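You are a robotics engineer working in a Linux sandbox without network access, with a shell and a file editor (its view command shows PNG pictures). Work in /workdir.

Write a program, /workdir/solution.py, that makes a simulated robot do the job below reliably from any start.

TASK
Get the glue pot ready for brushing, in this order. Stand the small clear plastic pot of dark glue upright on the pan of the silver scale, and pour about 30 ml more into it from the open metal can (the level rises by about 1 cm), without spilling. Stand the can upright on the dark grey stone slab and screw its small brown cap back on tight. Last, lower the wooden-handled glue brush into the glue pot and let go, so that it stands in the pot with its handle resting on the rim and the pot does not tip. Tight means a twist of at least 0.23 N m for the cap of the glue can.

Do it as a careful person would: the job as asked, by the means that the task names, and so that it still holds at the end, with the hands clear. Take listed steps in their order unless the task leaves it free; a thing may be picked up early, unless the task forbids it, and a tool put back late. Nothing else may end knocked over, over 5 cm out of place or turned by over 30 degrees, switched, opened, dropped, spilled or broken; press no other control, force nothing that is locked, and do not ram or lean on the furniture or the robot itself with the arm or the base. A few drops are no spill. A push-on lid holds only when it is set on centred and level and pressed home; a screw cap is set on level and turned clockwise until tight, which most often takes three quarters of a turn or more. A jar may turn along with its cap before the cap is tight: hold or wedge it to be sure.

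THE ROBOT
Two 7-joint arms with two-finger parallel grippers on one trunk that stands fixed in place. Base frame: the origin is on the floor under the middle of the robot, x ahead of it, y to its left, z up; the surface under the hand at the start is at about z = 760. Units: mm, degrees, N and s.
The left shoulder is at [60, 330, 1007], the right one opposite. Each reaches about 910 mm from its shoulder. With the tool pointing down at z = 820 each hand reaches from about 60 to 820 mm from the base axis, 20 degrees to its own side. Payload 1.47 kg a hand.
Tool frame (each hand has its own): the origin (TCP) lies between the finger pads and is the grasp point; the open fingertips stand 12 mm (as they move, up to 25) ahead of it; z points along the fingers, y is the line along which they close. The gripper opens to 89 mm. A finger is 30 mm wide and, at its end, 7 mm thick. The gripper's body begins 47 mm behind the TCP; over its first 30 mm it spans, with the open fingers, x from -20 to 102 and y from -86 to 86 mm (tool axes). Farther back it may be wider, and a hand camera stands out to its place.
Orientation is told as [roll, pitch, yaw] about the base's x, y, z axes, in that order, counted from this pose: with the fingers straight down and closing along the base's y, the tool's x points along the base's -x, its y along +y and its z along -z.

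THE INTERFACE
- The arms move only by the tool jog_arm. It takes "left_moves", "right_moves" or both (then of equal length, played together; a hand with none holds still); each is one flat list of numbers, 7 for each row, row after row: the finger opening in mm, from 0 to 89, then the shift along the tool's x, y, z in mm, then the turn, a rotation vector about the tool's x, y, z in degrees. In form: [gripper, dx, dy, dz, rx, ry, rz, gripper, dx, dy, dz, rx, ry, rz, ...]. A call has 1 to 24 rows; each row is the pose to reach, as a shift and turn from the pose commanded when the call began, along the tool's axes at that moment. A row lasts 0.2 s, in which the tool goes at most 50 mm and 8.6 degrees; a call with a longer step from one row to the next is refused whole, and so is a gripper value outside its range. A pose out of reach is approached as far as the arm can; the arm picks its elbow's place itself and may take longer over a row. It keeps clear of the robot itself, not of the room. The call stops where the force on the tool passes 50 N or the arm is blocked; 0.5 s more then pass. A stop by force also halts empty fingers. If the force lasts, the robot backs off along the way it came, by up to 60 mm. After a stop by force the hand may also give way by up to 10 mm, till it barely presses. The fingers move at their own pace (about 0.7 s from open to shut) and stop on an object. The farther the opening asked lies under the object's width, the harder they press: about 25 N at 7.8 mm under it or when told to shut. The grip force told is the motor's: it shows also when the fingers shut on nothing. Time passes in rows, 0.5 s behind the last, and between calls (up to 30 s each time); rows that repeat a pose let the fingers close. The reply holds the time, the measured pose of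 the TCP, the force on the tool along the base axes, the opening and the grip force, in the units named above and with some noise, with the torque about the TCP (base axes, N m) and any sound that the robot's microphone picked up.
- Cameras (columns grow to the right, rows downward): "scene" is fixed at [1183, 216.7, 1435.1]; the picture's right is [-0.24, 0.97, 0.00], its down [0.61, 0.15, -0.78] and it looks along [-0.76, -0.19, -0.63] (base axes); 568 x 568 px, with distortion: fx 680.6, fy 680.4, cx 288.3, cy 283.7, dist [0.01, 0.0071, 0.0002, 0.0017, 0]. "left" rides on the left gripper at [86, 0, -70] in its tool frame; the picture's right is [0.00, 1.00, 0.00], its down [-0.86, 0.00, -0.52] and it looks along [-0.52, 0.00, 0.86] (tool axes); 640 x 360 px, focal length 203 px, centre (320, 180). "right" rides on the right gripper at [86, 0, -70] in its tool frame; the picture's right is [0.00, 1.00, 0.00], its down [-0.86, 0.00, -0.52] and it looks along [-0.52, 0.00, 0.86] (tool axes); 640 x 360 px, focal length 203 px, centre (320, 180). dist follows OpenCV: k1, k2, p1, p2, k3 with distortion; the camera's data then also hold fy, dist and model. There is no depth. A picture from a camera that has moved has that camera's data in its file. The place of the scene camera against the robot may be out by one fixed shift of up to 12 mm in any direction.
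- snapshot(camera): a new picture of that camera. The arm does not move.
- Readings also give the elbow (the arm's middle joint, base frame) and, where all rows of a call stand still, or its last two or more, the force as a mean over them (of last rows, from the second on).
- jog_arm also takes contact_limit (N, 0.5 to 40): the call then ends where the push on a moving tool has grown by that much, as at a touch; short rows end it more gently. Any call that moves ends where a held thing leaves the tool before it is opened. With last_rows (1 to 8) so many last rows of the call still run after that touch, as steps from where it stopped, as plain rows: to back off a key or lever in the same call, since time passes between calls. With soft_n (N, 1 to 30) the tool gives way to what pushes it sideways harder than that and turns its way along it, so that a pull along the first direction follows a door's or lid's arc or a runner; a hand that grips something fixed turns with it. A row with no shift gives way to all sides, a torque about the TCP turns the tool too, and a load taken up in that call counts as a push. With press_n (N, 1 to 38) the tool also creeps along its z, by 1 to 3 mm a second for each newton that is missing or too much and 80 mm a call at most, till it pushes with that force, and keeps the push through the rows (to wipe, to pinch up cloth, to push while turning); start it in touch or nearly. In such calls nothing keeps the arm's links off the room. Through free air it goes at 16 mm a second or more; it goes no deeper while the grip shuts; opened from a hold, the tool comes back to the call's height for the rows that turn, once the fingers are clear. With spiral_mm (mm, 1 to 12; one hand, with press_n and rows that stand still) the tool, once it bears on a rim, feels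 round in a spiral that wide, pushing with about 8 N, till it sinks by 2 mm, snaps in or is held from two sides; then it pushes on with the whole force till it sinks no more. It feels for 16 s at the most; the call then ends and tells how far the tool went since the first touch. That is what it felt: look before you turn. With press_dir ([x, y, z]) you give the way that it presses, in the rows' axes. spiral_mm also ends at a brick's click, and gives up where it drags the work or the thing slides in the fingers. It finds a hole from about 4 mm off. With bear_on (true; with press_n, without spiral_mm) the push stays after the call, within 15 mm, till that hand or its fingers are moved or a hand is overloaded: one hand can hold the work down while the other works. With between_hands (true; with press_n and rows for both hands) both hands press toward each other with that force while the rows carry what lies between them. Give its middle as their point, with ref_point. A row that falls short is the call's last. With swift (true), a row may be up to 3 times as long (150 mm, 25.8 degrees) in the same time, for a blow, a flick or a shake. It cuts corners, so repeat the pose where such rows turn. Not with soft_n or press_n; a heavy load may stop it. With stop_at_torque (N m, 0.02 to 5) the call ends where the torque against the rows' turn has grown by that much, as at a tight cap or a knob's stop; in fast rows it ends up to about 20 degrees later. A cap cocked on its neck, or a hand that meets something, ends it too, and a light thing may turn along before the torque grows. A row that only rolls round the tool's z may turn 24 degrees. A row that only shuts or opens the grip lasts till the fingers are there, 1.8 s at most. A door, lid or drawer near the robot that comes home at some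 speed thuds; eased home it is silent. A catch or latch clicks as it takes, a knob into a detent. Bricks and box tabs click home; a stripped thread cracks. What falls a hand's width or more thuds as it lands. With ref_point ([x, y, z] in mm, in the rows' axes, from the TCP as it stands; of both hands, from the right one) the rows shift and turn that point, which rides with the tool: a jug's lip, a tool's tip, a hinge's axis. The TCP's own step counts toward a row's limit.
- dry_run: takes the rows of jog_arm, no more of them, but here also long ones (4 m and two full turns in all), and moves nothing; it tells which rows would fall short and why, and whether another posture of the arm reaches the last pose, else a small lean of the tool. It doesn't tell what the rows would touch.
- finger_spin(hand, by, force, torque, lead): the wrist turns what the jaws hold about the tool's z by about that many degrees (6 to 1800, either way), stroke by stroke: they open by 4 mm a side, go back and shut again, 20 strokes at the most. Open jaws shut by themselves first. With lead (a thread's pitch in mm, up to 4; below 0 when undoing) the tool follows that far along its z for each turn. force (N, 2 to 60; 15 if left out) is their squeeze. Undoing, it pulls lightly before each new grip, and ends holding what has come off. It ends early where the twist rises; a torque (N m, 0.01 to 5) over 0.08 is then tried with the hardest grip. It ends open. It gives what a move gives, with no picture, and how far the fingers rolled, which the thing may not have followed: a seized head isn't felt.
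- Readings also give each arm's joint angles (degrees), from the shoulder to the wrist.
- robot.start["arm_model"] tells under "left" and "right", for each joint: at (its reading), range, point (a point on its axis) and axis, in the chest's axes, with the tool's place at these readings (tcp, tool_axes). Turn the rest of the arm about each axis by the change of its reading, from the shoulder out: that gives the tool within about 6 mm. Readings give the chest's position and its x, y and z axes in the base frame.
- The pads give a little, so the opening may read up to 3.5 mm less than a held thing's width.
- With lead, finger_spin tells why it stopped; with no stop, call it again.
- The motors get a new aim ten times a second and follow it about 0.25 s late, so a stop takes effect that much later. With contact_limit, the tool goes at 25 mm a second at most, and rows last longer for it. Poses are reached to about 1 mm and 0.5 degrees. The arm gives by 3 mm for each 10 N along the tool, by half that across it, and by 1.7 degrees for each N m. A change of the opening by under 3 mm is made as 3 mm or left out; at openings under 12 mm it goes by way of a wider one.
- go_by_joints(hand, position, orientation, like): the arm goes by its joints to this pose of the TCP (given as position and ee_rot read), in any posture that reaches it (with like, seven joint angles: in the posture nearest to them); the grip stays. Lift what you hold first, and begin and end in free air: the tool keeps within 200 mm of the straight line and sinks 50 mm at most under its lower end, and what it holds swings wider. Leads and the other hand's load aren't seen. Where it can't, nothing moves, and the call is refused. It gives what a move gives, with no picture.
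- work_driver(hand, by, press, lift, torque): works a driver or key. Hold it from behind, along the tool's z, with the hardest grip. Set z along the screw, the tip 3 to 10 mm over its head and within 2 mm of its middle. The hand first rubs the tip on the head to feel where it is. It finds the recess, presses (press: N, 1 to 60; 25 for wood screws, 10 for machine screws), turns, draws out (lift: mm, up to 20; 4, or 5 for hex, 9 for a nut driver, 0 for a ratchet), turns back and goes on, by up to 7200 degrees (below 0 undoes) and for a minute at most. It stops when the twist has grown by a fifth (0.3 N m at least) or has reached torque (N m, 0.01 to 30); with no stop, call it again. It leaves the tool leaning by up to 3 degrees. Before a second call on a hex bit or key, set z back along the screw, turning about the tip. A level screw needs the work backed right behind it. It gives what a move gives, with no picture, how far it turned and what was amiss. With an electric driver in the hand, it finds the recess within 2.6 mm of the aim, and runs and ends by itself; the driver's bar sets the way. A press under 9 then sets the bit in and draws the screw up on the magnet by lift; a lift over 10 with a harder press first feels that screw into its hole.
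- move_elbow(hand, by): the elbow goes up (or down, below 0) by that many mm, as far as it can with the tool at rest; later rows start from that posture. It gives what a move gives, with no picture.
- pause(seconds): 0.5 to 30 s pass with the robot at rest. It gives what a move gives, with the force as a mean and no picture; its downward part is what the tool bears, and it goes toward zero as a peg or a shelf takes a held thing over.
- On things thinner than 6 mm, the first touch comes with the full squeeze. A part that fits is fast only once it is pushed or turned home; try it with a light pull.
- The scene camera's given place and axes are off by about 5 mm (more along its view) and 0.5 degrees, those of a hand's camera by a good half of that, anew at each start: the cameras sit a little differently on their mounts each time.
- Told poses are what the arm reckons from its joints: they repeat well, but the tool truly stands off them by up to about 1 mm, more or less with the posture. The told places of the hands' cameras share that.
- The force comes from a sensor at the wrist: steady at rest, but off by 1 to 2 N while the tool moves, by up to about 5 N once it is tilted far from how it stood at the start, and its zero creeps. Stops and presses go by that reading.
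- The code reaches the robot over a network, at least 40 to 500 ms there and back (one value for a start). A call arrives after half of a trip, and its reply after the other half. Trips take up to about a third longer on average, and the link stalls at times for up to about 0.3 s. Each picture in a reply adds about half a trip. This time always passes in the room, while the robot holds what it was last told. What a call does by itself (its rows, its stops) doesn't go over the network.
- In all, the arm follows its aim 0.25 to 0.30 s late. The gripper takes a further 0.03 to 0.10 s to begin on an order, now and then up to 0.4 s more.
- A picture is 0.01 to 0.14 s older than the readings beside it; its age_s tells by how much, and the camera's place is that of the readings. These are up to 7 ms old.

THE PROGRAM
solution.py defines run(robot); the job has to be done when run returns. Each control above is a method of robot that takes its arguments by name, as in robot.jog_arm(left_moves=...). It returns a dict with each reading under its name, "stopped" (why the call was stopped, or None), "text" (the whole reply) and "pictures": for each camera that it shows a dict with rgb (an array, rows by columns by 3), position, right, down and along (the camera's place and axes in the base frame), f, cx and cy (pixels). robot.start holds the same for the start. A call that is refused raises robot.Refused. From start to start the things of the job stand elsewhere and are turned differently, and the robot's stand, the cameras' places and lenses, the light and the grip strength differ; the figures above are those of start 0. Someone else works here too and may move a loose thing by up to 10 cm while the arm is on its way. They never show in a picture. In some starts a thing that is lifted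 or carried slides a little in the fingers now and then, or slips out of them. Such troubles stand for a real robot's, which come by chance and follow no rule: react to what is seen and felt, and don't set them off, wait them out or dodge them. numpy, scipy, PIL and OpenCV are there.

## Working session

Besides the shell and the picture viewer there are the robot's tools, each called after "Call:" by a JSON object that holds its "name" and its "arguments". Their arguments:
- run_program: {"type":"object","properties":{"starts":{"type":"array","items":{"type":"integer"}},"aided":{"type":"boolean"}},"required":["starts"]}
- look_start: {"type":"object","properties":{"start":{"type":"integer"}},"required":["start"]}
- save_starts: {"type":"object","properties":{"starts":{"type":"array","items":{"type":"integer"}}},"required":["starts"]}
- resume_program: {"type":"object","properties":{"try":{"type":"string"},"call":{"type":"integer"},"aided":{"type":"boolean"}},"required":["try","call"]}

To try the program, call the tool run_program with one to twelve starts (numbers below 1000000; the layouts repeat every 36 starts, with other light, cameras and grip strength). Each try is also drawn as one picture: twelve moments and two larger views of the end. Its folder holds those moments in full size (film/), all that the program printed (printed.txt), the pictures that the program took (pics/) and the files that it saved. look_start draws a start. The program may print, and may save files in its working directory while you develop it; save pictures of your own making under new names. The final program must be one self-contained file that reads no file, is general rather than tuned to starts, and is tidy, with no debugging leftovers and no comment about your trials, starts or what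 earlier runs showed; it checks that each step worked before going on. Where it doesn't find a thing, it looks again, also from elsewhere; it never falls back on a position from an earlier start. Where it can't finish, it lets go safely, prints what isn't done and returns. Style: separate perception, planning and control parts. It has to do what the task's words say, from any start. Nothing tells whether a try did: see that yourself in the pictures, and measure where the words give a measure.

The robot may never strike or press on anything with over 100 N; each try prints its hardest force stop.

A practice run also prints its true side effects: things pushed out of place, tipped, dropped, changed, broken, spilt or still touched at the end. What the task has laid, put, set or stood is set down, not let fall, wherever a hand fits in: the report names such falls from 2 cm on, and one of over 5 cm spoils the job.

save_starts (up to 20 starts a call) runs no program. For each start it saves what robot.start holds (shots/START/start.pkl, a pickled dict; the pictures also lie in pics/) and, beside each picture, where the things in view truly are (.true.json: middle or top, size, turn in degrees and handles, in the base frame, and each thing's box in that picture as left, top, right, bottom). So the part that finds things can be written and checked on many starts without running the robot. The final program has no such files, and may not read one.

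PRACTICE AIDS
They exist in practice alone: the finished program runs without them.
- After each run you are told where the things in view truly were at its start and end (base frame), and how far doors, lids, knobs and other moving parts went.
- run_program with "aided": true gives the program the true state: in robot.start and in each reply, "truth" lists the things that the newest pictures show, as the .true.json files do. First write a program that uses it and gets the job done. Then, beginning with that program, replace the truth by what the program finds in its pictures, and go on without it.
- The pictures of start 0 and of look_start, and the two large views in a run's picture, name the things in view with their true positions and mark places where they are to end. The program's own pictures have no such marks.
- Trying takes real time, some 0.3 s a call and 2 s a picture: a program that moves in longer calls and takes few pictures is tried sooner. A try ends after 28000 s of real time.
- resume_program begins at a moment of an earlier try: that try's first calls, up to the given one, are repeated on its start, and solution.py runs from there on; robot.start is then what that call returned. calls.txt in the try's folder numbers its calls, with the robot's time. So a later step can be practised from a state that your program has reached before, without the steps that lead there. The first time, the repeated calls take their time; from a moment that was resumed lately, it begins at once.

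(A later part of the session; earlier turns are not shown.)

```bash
            self.opening = opening
            self.follow([self.aim])

    def feel_to(self, pose, force):
        """Creeps toward a pose until something is touched; tells how much of the way is left."""
        for _ in range(3):
            before = self.pose.place
            if not self.follow([pose], step=5, contact_limit=force):
                break
            if np.linalg.norm(self.pose.place - before) < 2:
                break
        return np.linalg.norm(self.pose.place - pose.place)

    def lower_onto(self, pose, force, depth=10.0):
        """Lowers the load until it bears; tells how high over the pose that is."""
        tool = carrying(pose, self.load.in_tool)
        if not self.follow([shifted(tool, -depth * UP)], step=4, contact_limit=force):
            raise Setback(f"nothing bears the {self.load.thing.name}")
        return self.pose.place[2] - tool.place[2]

    def release(self):
        hold, self.load = self.load.hold, None
        self.grip(hold.opening)

    def leave(self):
        """Draws the empty hand out and up into free air."""
        if self.pose.place[2] < FREE_HEIGHT - 5:
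            self.move(*leaving_way(self.arm, self.aim).values(), step=25)
        self.grip(OPEN)

    def put_back(self):
        """Sets the load down where it was taken."""
        self.retrace(2)
        self.follow([shifted(carrying(self.load.trail[0], self.load.in_tool), -10 * UP)],
                    step=4, contact_limit=4)
        self.release()


class Job:
    """The steps of the job. Each begins with free hands; the look round after it shows if it held."""

    def __init__(self, robot):
        self.robot, self.bench = robot, Bench()
        readings = dict(robot.start)
        self.hands = self.left, self.right = Hand(robot, "left", readings), Hand(robot, "right", readings)
        self.views, self.vantages = [], iter(())
        self.tare, self.poured = None, 0.0
        self.cap_set_on = self.cap_tight = self.brush_dipped = False
        self.to_do = ["stand the pot on the scale", "top up the pot", "stand the can on the slab",
                      "screw the cap on tight", "stand the brush in the pot"]

    # ---- keeping track of the bench ----

    def reach(self, hand):
        other = self.right if hand is self.left else self.left
        centres, radii = other.arm.balls(other.read("joint angles")[None], other.read("finger_gap"))
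        return Reach(hand.arm, hand.read("joint angles"), (centres[0], radii))

    def park(self, hand, pose):
        if not hand.is_at(pose):
            hand.enter(plan_rest(self.reach(hand), self.bench, pose))

    def looks_round(self):
        """Yields more and more views from the hands, and at last the scene camera's."""
        views = [hand.look() for hand in self.hands if not hand.is_at(LOOKOUTS[hand.side][0])]
        for lookouts in zip(LOOKOUTS["left"], LOOKOUTS["right"]):
            for hand, lookout in zip(self.hands, lookouts):
                self.park(hand, lookout)
            views = views + [hand.look() for hand in self.hands]
            yield views
        yield [View(self.robot.snapshot(camera="scene")["pictures"]["scene"])]

    def sight(self, thing, search):
        """The thing's pose by the first views that show it, or None."""
        self.vantages, vantages = itertools.tee(self.vantages)
        for views in vantages:
            sighting = search(views)
            if sighting.score >= thing.least:
                return sighting.pose
        return None

    def find(self, thing):
        pose = self.sight(thing, lambda views: self.bench.search(views, thing))
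        if pose is None:
            raise Setback(f"the {thing.name} is nowhere to be seen")
        self.bench[thing] = pose

    def refind(self, thing, hand, known, tolerance):
        """A thing's pose by a close look, provided that it is still about where it was."""
        sighting = find_standing([hand.look()], thing, known.place[2], known.place, 48)
        if sighting.score < thing.least or spacing(sighting.pose.place, known.place) > tolerance:
            raise Setback(f"the {thing.name} is not where it was")
        return sighting.pose if thing.rod else Pose(sighting.pose.place, known.axes)

    def confirm(self, thing):
        """Raises a setback if a thing shows elsewhere than before."""
        known = self.bench[thing].place
        sighting = find_standing([hand.look() for hand in self.hands], thing, known[2], known, 120)
        if sighting.score >= thing.least and spacing(sighting.pose.place, known) > 18:
            raise Setback(f"the {thing.name} has been moved")

    def next_step(self):
        """Looks the bench over; gives the first step that is still to do, or None."""
        bench, self.vantages = self.bench, self.looks_round()
        for thing in (SCALE, SLAB, POT):
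            self.find(thing)
        if self.cap_set_on:
            capped = self.sight(CAPPED_CAN, lambda views: find_standing(
                views, CAPPED_CAN, SLAB_TOP, bench[CAN].place, 40))
            self.cap_set_on = capped is not None
            bench[CAN] = capped or bench[CAN]
        if not self.cap_set_on:
            self.find(CAN)
        if self.brush_dipped:
            self.brush_dipped = self.sight(HANDLE, lambda views: find_leaning(views, bench[POT])) is not None
        steps = [("stand the pot on the scale", bench.pot_on_pan, self.stand_pot),
                 ("top up the pot", self.poured > DOSE - DOSE_TOLERANCE, self.top_up),
                 ("stand the can on the slab", bench.can_on_slab, self.stand_can),
                 ("screw the cap on tight", self.cap_set_on and self.cap_tight, self.cap_can),
                 ("stand the brush in the pot", self.brush_dipped, self.stand_brush)]
        self.to_do = [name for name, done, _ in steps if not done]
        return next((step for _, done, step in steps if not done), None)

    # ---- taking and leaving things ----

    def close_in(self, hand, thing, known, route, hold):
        """Follows a route to its grasp, put right by two close looks, and stops short of gripping."""
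        hand.enter(route)
        hand.grip(hold.opening)
        way = {name: seen_from(known, pose) for name, pose in route.way.items()}
        for name, tolerance in (("far", 25), ("near", 10)):
            hand.move(composed(known, way[name]))
            known = self.refind(thing, hand, known, tolerance)
        hand.move(composed(known, way["poised"]))
        if hand.feel_to(composed(known, way["take"]), 5) > 3:
            raise Setback(f"the fingers met something on their way round the {thing.name}")

    def grasp(self, hand, thing, hold):
        hand.grip(0.0)
        if not hand.spans(hold):
            raise Setback(f"the fingers have missed the {thing.name}")
        hand.load = Load(thing, hold, hold.in_tool, [composed(hand.aim, hold.in_tool)])

    def check_load(self, hand, most_slide, most_pivot):
        """Looks where the load sits in the fingers now; too far a move calls for a new grasp."""
        load = hand.load
        sighting = find_held(hand.look(), load.thing, load.hold.in_tool, load.hold.freedom)
        if sighting.score < load.thing.least:
            raise Setback(f"the {load.thing.name} doesn't show in the fingers")
        load.in_tool = sighting.pose
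        slide = np.linalg.norm(rotate(inverse(load.in_tool.axes), load.in_tool.place)
                               - rotate(inverse(load.hold.in_tool.axes), load.hold.in_tool.place))
        pivot = np.linalg.norm(turn_between(load.hold.in_tool.axes, load.in_tool.axes))
        if slide > most_slide or pivot > most_pivot:
            raise Setback(f"the {load.thing.name} has moved in the fingers")

    def set_down(self, hand, pose, force):
        """Stands the load on its place, and lets go only where it bears at the right height."""
        thing = hand.load.thing
        hand.carry(shifted(pose, 14 * UP), step=15)
        if hand.lower_onto(pose, force) > 7:
            self.check_load(hand, 35, 12)
            if hand.lower_onto(pose, force) > 7:
                raise Setback(f"the {thing.name} bears too high up")
        self.bench[thing] = standing([*hand.load_pose.place[:2], 0], pose.place[2])
        hand.release()
        hand.leave()

    def recover(self):
        """Sets down what is held and brings both hands into free air."""
        for hand in self.hands:
            for _ in range(3):
                try:
                    if hand.load:
                        hand.put_back()
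                    elif hand.opening == 0:
                        hand.grip(min(hand.read("finger_gap") + 25, OPEN))
                    hand.leave()
                    break
                except Setback as setback:
                    print(f"While clearing the {hand.side} hand: {setback}.")

    # ---- the steps ----

    def stand_pot(self):
        hand, bench = self.left, self.bench
        route = plan_pot(self.reach(hand), bench)
        self.close_in(hand, POT, bench[POT], route, POT_HOLD)
        self.grasp(hand, POT, POT_HOLD)
        hand.move(shifted(hand.aim, route.way["lift"].place - route.way["take"].place), step=12)
        self.check_load(hand, 12, 0.1)
        self.confirm(SCALE)
        hand.move(route.way["over"], step=20, spin=5)
        self.set_down(hand, composed(route.way["put"], POT_HOLD.in_tool), 3)

    def take_can(self):
        """Lifts the can over the pot's height; gives its weight and the azimuth to pour at."""
        hand, bench = self.left, self.bench
        route, azimuth = plan_can(self.reach(hand), bench, can_spot(bench, self.left.arm, self.right.arm))
        self.close_in(hand, CAN, bench[CAN], route, CAN_HOLD)
        unloaded = hand.borne()
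        self.grasp(hand, CAN, CAN_HOLD)
        hand.carry(shifted(hand.load.trail[0], 30 * UP), step=10)
        self.check_load(hand, 20, 10)
        weight = hand.borne() - unloaded
        hand.carry(overhead(hand.load.trail[0]), step=20)
        self.check_load(hand, 20, 10)
        return weight, azimuth

    def weigh_pot(self):
        for _ in range(3):
            grams = read_display(self.right.look(), self.bench[SCALE])
            if grams is not None:
                return grams
            self.right.move(shifted(self.right.aim, 8 * UP))
        raise Setback("the scale can't be read")

    def top_up(self):
        hand, bench = self.left, self.bench
        weight, azimuth = self.take_can()
        self.confirm(POT)
        legs_to_lift = len(hand.load.trail)

        def tipped(tilt):
            return pouring(bench[POT].place, azimuth, tilt)

        hand.carry(overhead(tipped(0)), step=25, spin=4)
        self.check_load(hand, 25, 10)
        reading = plan_reading(self.reach(self.right), bench)
        self.right.enter(reading)
        self.right.move(reading.way["look"])
        if self.tare is None:
            self.tare = self.weigh_pot()
        hand.carry(*(tipped(tilt) for tilt in (0, 30, 45, 60)), step=15, spin=3)
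        self.check_load(hand, 30, 15)
        self.refind(POT, self.right, bench[POT], 12)
        self.dose(tipped, Dosing(weight))
        self.right.leave()
        self.park(self.right, LOOKOUTS["right"][0])
        hand.retrace(legs_to_lift + 1)
        self.put_can_on_slab()

    def dose(self, tipped, dosing):
        """Pours in short dips of the can, each ending tipped back, and weighs the pot after each."""
        hand = self.left
        self.poured = self.weigh_pot() - self.tare
        while self.poured <= DOSE - DOSE_TOLERANCE:
            tilt, rows = dosing.next_pour(DOSE - self.poured)
            if tilt > 112:
                raise Setback("the can gives no more")
            dry, wet = (carrying(tipped(angle), hand.load.in_tool) for angle in (tilt - 8, tilt))
            hand.play([dry] + [wet] * (rows + 1) + [dry] * 2, step=15, spin=2.7)
            gained = self.weigh_pot() - self.tare - self.poured
            dosing.note(tilt, rows, gained)
            self.poured += gained
            self.check_load(hand, 35, 15)
        hand.play([carrying(hand.load.trail[-1], hand.load.in_tool)], step=15, spin=4)

    def stand_can(self):
        self.take_can()
        self.put_can_on_slab()

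    def put_can_on_slab(self):
        hand, bench = self.left, self.bench
        self.check_load(hand, 35, 12)
        self.confirm(SLAB)
        in_tool = hand.load.in_tool
        route = plan_setting(self.reach(hand), bench, can_spot(bench, hand.arm, self.right.arm), in_tool)
        hand.move(route.way["over"], step=25, spin=4)
        self.check_load(hand, 40, 12)
        self.set_down(hand, composed(route.way["put"], in_tool), 4)

    def brace_can(self, looks):
        hand, bench = self.right, self.bench
        self.close_in(hand, looks, bench[CAN], plan_brace(self.reach(hand), bench), CAN_BRACE)
        hand.grip(0.0)
        if not hand.spans(CAN_BRACE):
            raise Setback("the right hand has missed the can")

    def centre_cap(self):
        """Looks where the cap sits between the fingers, at the height at which it was taken."""
        hand = self.left
        hand.load.in_tool = seen_from(hand.pose, self.refind(CAP, hand, hand.load_pose, 9))

    def cap_can(self):
        hand, bench = self.left, self.bench
        loose, self.cap_tight = not self.cap_set_on, False
        if loose:
            self.find(CAP)
            self.find(BRUSH)
            route = plan_cap(self.reach(hand), bench, loose)
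            self.close_in(hand, CAP, bench[CAP], route, CAP_HOLD)
            self.grasp(hand, CAP, CAP_HOLD)
            hand.move(shifted(hand.aim, 20 * UP), step=10)
            hand.move(route.way["lift"], route.way["hover"])
            bench[CAN] = self.refind(CAN, hand, bench[CAN], 15)
            self.brace_can(CAN)
            self.seat_cap(composed(route.way["begin"], CAP_HOLD.in_tool).axes)
        else:
            self.brace_can(CAPPED_CAN)
            self.close_in(hand, CAPPED_CAN, bench[CAN], plan_cap(self.reach(hand), bench, loose), CAP_HOLD)
            self.grasp(hand, CAP, CAP_HOLD)
            self.centre_cap()
        cap, hand.load, self.cap_set_on = hand.load_pose, None, True
        self.tighten(cap)
        hand.grip(CAP_HOLD.opening)
        hand.leave()
        self.right.grip(OPEN)
        self.right.leave()

    def seat_cap(self, axes):
        """Lowers the cap onto the neck and feels round until it has sunk over it."""
        hand, bench = self.left, self.bench
        self.centre_cap()
        bench[CAN] = self.refind(CAN, hand, bench[CAN], 8)
        seat = Pose(bench[CAN].place + CAP_SEAT * UP, axes)
        hand.carry(shifted(seat, 22 * UP), step=15)
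        if hand.lower_onto(seat, 4, depth=6) > 6:
            hand.follow([hand.aim] * 3, press_n=8, spiral_mm=4, press_dir=(-UP @ hand.aim.axes).tolist())
            hand.aim = hand.pose
        if not hand.spans(CAP_HOLD) or hand.load_pose.place[2] > seat.place[2] + 6:
            raise Setback("the cap hasn't gone over the neck")

    def twist(self):
        """The torque that passes from hand to hand about the can's axis."""
        return (self.right.read("ft_torque")[2] - self.left.read("ft_torque")[2]) / 2

    def tighten(self, cap):
        """Turns the cap clockwise in strokes until it bears the twist."""
        hand = self.left
        in_tool, turned = seen_from(hand.pose, cap), 0.0

        def stroke(angles):
            return [carrying(Pose(cap.place - THREAD_PITCH * min(turned + angle, 300) / 360 * UP,
                                  turn(UP, -angle) @ cap.axes), in_tool) for angle in angles]

        slack = self.twist()
        for _ in range(20):
            hand.follow(stroke(np.linspace(5, STROKE, 10)), stop_at_torque=TWIST_LIMIT)
            if self.twist() - slack >= TIGHT:
                self.cap_tight = True
                return
            angle = -azimuth_of(cap.axes.T @ composed(hand.pose, in_tool).axes[:, 0])
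            turned += angle
            hand.grip(CAP_HOLD.width + 12)
            hand.play(stroke([0]))
            slack = self.twist()
            hand.grip(0.0)
            if not hand.spans(CAP_HOLD):
                raise Setback("the fingers have lost the cap")
        raise Setback("the cap turns without getting tight")

    def stand_brush(self):
        hand, bench = self.right, self.bench
        self.find(BRUSH)
        self.park(self.left, ASIDE)
        route = plan_brush(self.reach(hand), bench)
        self.close_in(hand, BRUSH, bench[BRUSH], route, BRUSH_HOLD)
        self.grasp(hand, BRUSH, BRUSH_HOLD)
        hand.move(shifted(hand.aim, 25 * UP), step=8)
        hand.move(route.way["lift"], route.way["nearby"], step=25, spin=5)
        self.check_load(hand, 25, 40)
        self.confirm(POT)
        in_tool = hand.load.in_tool
        dip = {name: composed(pose, in_tool) for name, pose in plan_dip(self.reach(hand), bench, in_tool).way.items()}
        hand.carry(dip["above"], step=25, spin=5)
        self.check_load(hand, 25, 40)
        hand.carry(dip["rim"], step=15)
        if hand.feel_to(carrying(dip["put"], hand.load.in_tool), 3) > 18:
            raise Setback("the brush has met the pot too high up")
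        hand.release()
        self.brush_dipped = True
        hand.leave()


def run(robot):
    job, setbacks = Job(robot), 0
    for hand in job.hands:
        hand.calibrate_camera()
    for _ in range(MOST_SETBACKS + len(job.to_do)):
        try:
            step = job.next_step()
            if step is None:
                print(f"Done: the pot has had {job.poured:.0f} g of glue.")
                return
            step()
        except Setback as setback:
            print(f"Setback: {setback}.")
            job.recover()
    print("Not done:", "; ".join(job.to_do))
EOF
cat > ../dev/tail.py <<'EOF'


# ---------------- development tail (not part of the final program) ----------------
import pickle as _pk, time as _tm, traceback as _tb
np.set_printoptions(precision=1, suppress=True, linewidth=220)
_T, _N, _t0 = {}, [0], _tm.time()
_NAMES = {"glue pot": "glue pot", "can": "refill can of glue", "capped can": "refill can of glue", "cap": "cap of the glue can",
          "brush": "glue brush", "brush handle": "glue brush", "slab": "granite slab_top", "scale": "glue scale pan_top"}
_MID = {"glue pot": (0, 0, 31), "can": (0, 0, 83), "capped can": (0, 0, 83), "cap": (0, 0, 7.5), "brush": (49, 0, 5.5), "brush handle": (49, 0, 5.5), "slab": (0, 0, 30), "scale": (18, 0, 18)}
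def _note(o):
    t = o.get("truth") or []
    for x in (t if isinstance(t, list) else t.get("things", [])):
        _T[x["name"] + ("_top" if "top" in x else "")] = x
def _err(thing, pose):
    t = _T.get(_NAMES.get(thing.name))
    mid = point_of(pose, _MID.get(thing.name, (0, 0, 0)))
    return f"{thing.name} at {mid}" + ("" if t is None else f" err {mid - np.array(t.get('centre', t.get('top')))} true tilt {t.get('tilt')} yaw {t.get('yaw')}")
def _wrap(owner, name, after):
    f = owner[name] if isinstance(owner, dict) else getattr(owner, name)
    def g(*a, **k):
        r = f(*a, **k); after(r, *a, **k); return r
    owner.__setitem__(name, g) if isinstance(owner, dict) else setattr(owner, name, g)
class _Spy:
    def __init__(s, robot): s.r, s.start, s.Refused, s.n = robot, robot.start, robot.Refused, 0; _note(robot.start)
    def __getattr__(s, name):
        def call(**k):
            o = getattr(s.r, name)(**k); s.n += 1; _note(o); s.last = o
            if name != "snapshot":
                h = k.get("hand") or ("right" if "right_moves" in k else "left")
                opt = {a: b for a, b in k.items() if a in ("contact_limit", "press_n", "stop_at_torque")}
                snd = [l for l in o["text"].splitlines() if "sound" in l or "microph" in l]
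                print(f"  {s.n:3d} t{o['t']:.0f} {name[:3]} {h[0]} {np.array(o[h + '_position'])} q{np.round(o[h + '_joint angles']).astype(int)} F{np.array(o[h + '_contact_force'])} Tz {o['left_ft_torque'][2]},{o['right_ft_torque'][2]} gap {o[h + '_finger_gap']}/{o[h + '_gripper_force']} {opt or ''} {(o['stopped'] or '')[:110]} {snd or ''}")
            return o
        return call
def _looked(v, hand):
    _N[0] = hand.robot.n
    pic = dict(v.picture); pic["rgb"] = cv2.imencode(".png", v.picture["rgb"])[1]
    _pk.dump(dict(pic=pic, tool=tuple(v.tool), gap=v.gap, mount=hand.mount, truth=dict(_T), side=hand.side), open(f"v{_N[0]:03d}.pkl", "wb"))
_wrap(Hand, "look", _looked)
_G = globals()
_wrap(_G, "find_standing", lambda r, views, thing, level, near=None, within=None: thing is BUTTON or (r.score < 0.2 and within == 120) or print(f"   v{_N[0]} n{len(views)} L{level:.0f} w{within} {_err(thing, r.pose)} az {azimuth_of(r.pose.axes[:, 0]):.0f} score {r.score:.2f}"))
_wrap(_G, "find_held", lambda r, view, thing, g, fr: print(f"   v{_N[0]} HELD {_err(thing, composed(view.tool, r.pose))} moved {rotate(inverse(g.axes), g.place) - rotate(inverse(r.pose.axes), r.pose.place)} pivot {turn_between(g.axes, r.pose.axes)} score {r.score:.2f}"))
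_wrap(_G, "find_leaning", lambda r, views, pot: print(f"   v{_N[0]} LEAN {_err(HANDLE, r.pose)} score {r.score:.2f}"))
_wrap(_G, "best_route", lambda r, *a, **k: print(f"   route {list(r.way)[-1]} room {r.room:.0f} q{np.round(list(r.postures.values())[0]).astype(int)}"))
_wrap(_G, "read_display", lambda r, *a: print(f"   v{_N[0]} DISPLAY {r} real {_tm.time() - _t0:.0f}"))
_wrap(Job, "take_can", lambda r, *a: print("   WEIGHT", r, "brink", Dosing(r[0]).brink))
_wrap(Job, "next_step", lambda r, *a: print("STEP", r and r.__name__, f"real {_tm.time() - _t0:.0f}"))
_wrap(Dosing, "note", lambda r, s, *a: print("   POUR", a, "brink", s.brink))
if SKIP_POUR:
    def _dose(self, tipped, dosing):
        self.left.play([carrying(tipped(70), self.left.load.in_tool)], step=15, spin=3); self.check_load(self.left, 35, 15); self.weigh_pot(); self.poured = DOSE
        self.left.play([carrying(self.left.load.trail[-1], self.left.load.in_tool)], step=15, spin=4)
    Job.dose = _dose
_run = run
def run(robot):
    _run(_Spy(robot)); print(f"real {_tm.time() - _t0:.0f}")
EOF
cat > ../dev/build.sh <<'EOF'
# usage: build.sh [skip|full|final]
cd /workdir/src; python - "$1" <<'PY'
import sys,glob
s="\n\n\n".join(open(f).read().strip("\n") for f in sorted(glob.glob("p*.py")))+"\n"
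open("/workdir/dev/sol.py","w").write(s)
m=sys.argv[1]
if m in("skip","full"): open("/workdir/solution.py","w").write(s+f"\nSKIP_POUR = {m=='skip'}\n"+open("/workdir/dev/tail.py").read())
if m=="final": open("/workdir/solution.py","w").write(s)
PY
EOF
sh ../dev/build.sh skip; cd ../dev; python -c "import sol"; python tp3.py lr "range(36)" | cut -c100-260
```

```text
/dev/vda        252G  1.9G   80G   3% /
cale   0.8, -2.3,  -0 0.99| rush   1.0, -0.7,   0 0.35| 1.8
 cale  -2.6, -0.8,  -0 0.96| rush  -2.4,  1.4,   2 0.40| 1.5
cale   1.3, -0.1,   0 1.00| rush   1.1,  0.7,   2 0.58| 1.8
cale  -4.9,  2.4,  -0 0.88| rush  -5.9,  5.2,   3 0.36| 1.5
cale  -2.7, -0.8,   0 0.99| rush   0.0,  0.9,   1 0.29| 1.9
cale   3.4,  2.5,  -0 0.97| rush  -0.3,  2.6,   2 0.53| 2.2
cale   3.3, -1.2,  -0 0.98| rush  -0.0, -0.9,   1 0.42| 2.3
cale   1.2, -4.8,  -0 0.98| rush  -0.5, -2.1,   1 0.50| 2.0
 cale  -1.7, -3.1,  -0 0.97| rush   0.5, -2.5,   2 0.50| 1.5
cale   1.1,  3.1,  -0 0.96| rush   3.0,  2.8,   1 0.28| 1.5
cale   0.0, -0.1,  -0 0.98|*rush -241.1,-267.1,  85 0.32| 1.5
cale   0.2, -3.9,  -0 0.96| rush   1.0, -2.1,   2 0.37| 1.6
cale  -2.2, -1.0,   0 1.00| rush  -0.5,  0.1,   0 0.42| 1.4
cale  -1.2, -1.3,  -0 0.96| rush  -2.7,  0.7,   1 0.52| 1.5
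cale   2.7, -0.8,   0 0.99| rush   4.4, -0.9,   1 0.56| 1.6
cale   0.2, -1.0,   0 0.97| rush   1.5, -0.8,   0 0.50| 1.6
cale  -1.4, -0.3,   0 0.98| rush   2.0, -0.7,   0 0.35| 1.5
cale   3.1, -1.8,  -0 0.93| rush   0.3, -1.3,   0 0.50| 1.5
cale  -3.0,  1.2,   0 0.86| rush   0.1,  0.7,   4 0.45| 1.7
cale   3.4,  0.1,   0 1.00| rush   3.0,  0.5,   0 0.46| 1.6
cale  -1.4,  0.3,   0 0.94| rush   3.8,  0.0,   1 0.38| 1.5
cale  -3.5, -2.7,  -0 0.98| rush  -1.3, -0.3,   1 0.48| 1.5
cale   1.9, -1.4,   0 0.97| rush   2.7, -2.1,   3 0.41| 1.6
cale   0.9,  0.3,   0 0.95| rush   2.9, -0.5,   4 0.45| 1.6
cale  -0.7, -0.8,  -0 0.98| rush  -0.8,  0.3,   2 0.49| 1.5
cale  -0.1, -2.1,  -1 0.99| rush   0.4, -0.5,   1 0.45| 1.4
cale  -0.1,  1.0,  -1 0.93| rush   0.7,  2.1,   1 0.34| 1.5
cale   1.3, -1.6,  -0 0.95| rush   0.8, -0.7,   2 0.52| 1.4
cale   1.5, -0.9,  -0 0.99| rush   1.3,  0.4,   1 0.33| 1.6
cale  -1.3, -0.4,  -0 0.99| rush  -1.7,  0.8,   1 0.42| 1.8
cale  -0.0, -1.5,  -0 0.97| rush  -1.3,  0.0,   2 0.40| 1.7
cale  -0.0, -0.8,   0 0.99| rush   3.2,  0.6,   2 0.50| 1.5
cale   0.1, -0.2,  -0 0.99| rush  -0.5, -1.2,   2 0.54| 1.4
cale   0.3, -0.7,   0 0.99| rush   1.4, -0.2,   2 0.54| 1.5
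 cale  -3.0, -2.4,  -0 0.95| rush  -0.5,  0.2,   1 0.52| 1.5
cale   2.3,  1.1,   0 1.00| rush   2.8,  1.6,   1 0.55| 1.4
```

Call:
{"name": "run_program", "arguments": {"starts": [0], "aided": true}}

```text
start 0: the program ran to its end; ended at 657 s after 366 calls; force stops 3, the hardest at 60 N; side effects: none; picture: runs/015_start0/film.png
truly, at the start (base frame, mm): glue pot middle [437.0, 177.0, 791.0], turned -174.0 degrees; glue scale pan top [618.0, 270.0, 778.0], turned -90.0 degrees; refill can of glue middle [471.0, -72.0, 843.0], turned -92.0 degrees; granite slab top [711.0, 21.0, 789.0], turned 45.0 degrees; glue brush middle [545.0, -180.0, 765.0], turned 90.0 degrees; glue pot top [437.0, 177.0, 764.0], turned -174.0 degrees; cap of the glue can middle [430.0, -180.0, 767.0], turned 90.0 degrees; glue scale tare button middle [514.0, 215.0, 779.0], slid to -0.0 (shut 0.0, open 2.0); lid of the glue pot middle [390.0, 330.0, 766.0], turned 90.0 degrees; blunt bone folder middle [630.0, -321.0, 763.0], turned 102.0 degrees; crepe rubber block middle [390.0, -430.0, 769.0], turned 90.0 degrees; granite slab middle [711.0, 21.0, 775.0], turned 45.0 degrees; glue scale middle [600.0, 270.0, 769.0], turned -90.0 degrees; nozzle cap of the new glue bottle middle [370.0, -550.0, 898.0], turned 90.0 degrees
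truly, at the end (base frame, mm): glue pot middle [607.0, 259.0, 809.0], turned -173.0 degrees; glue scale pan top [618.0, 270.0, 778.0], turned -90.0 degrees; refill can of glue middle [710.0, 19.0, 873.0], turned -103.0 degrees; glue brush middle [634.0, 266.0, 848.0], turned 128.0 degrees; glue pot top [607.0, 259.0, 782.0], turned -173.0 degrees; nozzle cap of the new glue bottle middle [370.0, -550.0, 898.0], turned 90.0 degrees; crepe rubber block middle [390.0, -430.0, 769.0], turned 90.0 degrees; new glue bottle middle [370.0, -550.0, 819.0], turned 90.0 degrees; glue scale tare button middle [514.0, 216.0, 779.0], slid to -0.0 (shut 0.0, open 2.0); cap of the glue can middle [710.0, 19.0, 951.0], turned -159.0 degrees; glue scale middle [600.0, 270.0, 769.0], turned -90.0 degrees; lid of the glue pot middle [390.0, 330.0, 766.0], turned 90.0 degrees; sponge middle [500.0, -600.0, 776.0]; blunt bone folder middle [630.0, -321.0, 763.0], turned 102.0 degrees
truly, parts that move: glue scale tare button slides from 0 (shut) to 2 (open) mm: -0 at the start, -0 to 0.2 on the way, -0 at the end
.05 gap 11.8/25.1   
   v349 HELD brush at [ 556.3  222.9 1071.5] err [-4.7 -6.1  4.5] true tilt 151 yaw 124.0 moved [-13.8  -0.    0. ] pivot [-0. 23.  0.] score 0.27
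   v351 n2 L778 w120 glue pot at [605.4 258.9 809. ] err [-0.6 -0.1  0. ] true tilt 0 yaw -173.0 az 0 score 0.36
   route leave room 6 q[ 34  62   9  70 -23 -38  38]
  352 t637 jog r [659.8 250.  978.8] q[ 36  62   6  70 -23 -38  40] F[0.6 1.  1.7] Tz 0.0,-0.02 gap 11.8/24.9   
   v353 HELD brush at [662.6 271.6 956.8] err [-1.4 -3.4 -1.2] true tilt 152 yaw 140.0 moved [-6.2 -0.   0. ] pivot [-0.   1.1  0. ] score 0.63
  354 t639 jog r [664.2 250.6 947.2] q[  6  76  62  65 -65   6  32] F[0.6 0.7 1.3] Tz -0.01,0.03 gap 11.8/24.8   
  355 t643 jog r [642.6 246.8 878.3] q[ 10  75  47  68 -69  -7  43] F[ 0.1 -0.3  3.5] Tz -0.01,0.07 gap 11.8/24.7 {'contact_limit': 3}  
  356 t644 jog r [642.6 246.8 877.1] q[ 10  75  47  68 -69  -7  43] F[0.6 0.5 1.7] Tz 0.0,0.04 gap 40.0/0.0   
  357 t646 jog r [615.1 189.1 905.6] q[ 14  55  24  86 -64 -24  59] F[1.  0.2 1.7] Tz 0.0,0.12 gap 40.0/0.1   
  358 t648 jog r [ 614.6  189.5 1048.4] q[-11  57  67  89 -69   6  46] F[1.1 0.5 1.4] Tz -0.01,0.08 gap 40.0/0.1   
  359 t649 jog r [ 614.3  190.  1048.9] q[-11  57  67  89 -69   5  46] F[0.6 0.5 1.7] Tz 0.0,0.04 gap 88.8/0.0   
   route enter room 49 q[-92 -55  52  97  50 108 150]
  362 t653 go_ l [ 479.3  250.5 1159.8] q[-89 -53  53  98  48 106 151] F[ 0.3 -0.4 -0.1] Tz -0.01,0.09 gap 88.8/0.0   
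   route enter room 47 q[-44 -34  23 117  16  91 132]
  363 t656 go_ r [ 389.8 -370.7 1140.3] q[-44 -33  23 116  16  91 132] F[ 0.2 -0.4  0.5] Tz -0.02,0.01 gap 88.8/0.0   
   v365 n4 L760 wNone scale at [619.5 269.4 778. ] err [ 1.5 -0.6  0. ] true tilt None yaw -90.0 az -1 score 0.97
   v365 n4 L760 wNone slab at [711.6  20.6 790. ] err [ 0.6 -0.4  1. ] true tilt None yaw 45.0 az 45 score 0.75
   v365 n4 L760 wNone glue pot at [618.7 254.4 791. ] err [ 11.7  -4.6 -18. ] true tilt 0 yaw -173.0 az 0 score 0.58
   v365 n4 L778 w120 glue pot at [608.3 258.8 809. ] err [ 1.3 -0.2  0. ] true tilt 0 yaw -173.0 az 0 score 0.71
   v365 n4 L790 w120 glue pot at [747.2  -6.  821. ] err [ 140.2 -265.    12. ] true tilt 0 yaw -173.0 az 0 score 0.22
   v365 n4 L790 w40 capped can at [708.   19.5 873. ] err [-2.   0.5  0. ] true tilt 0 yaw -103.0 az 0 score 0.80
   v365 LEAN brush handle at [637.4 265.  848.2] err [ 3.4 -1.   0.2] true tilt 139 yaw 128.0 score 0.64
STEP None real 1335
Done: the pot has had 31 g of glue.
real 1335
```

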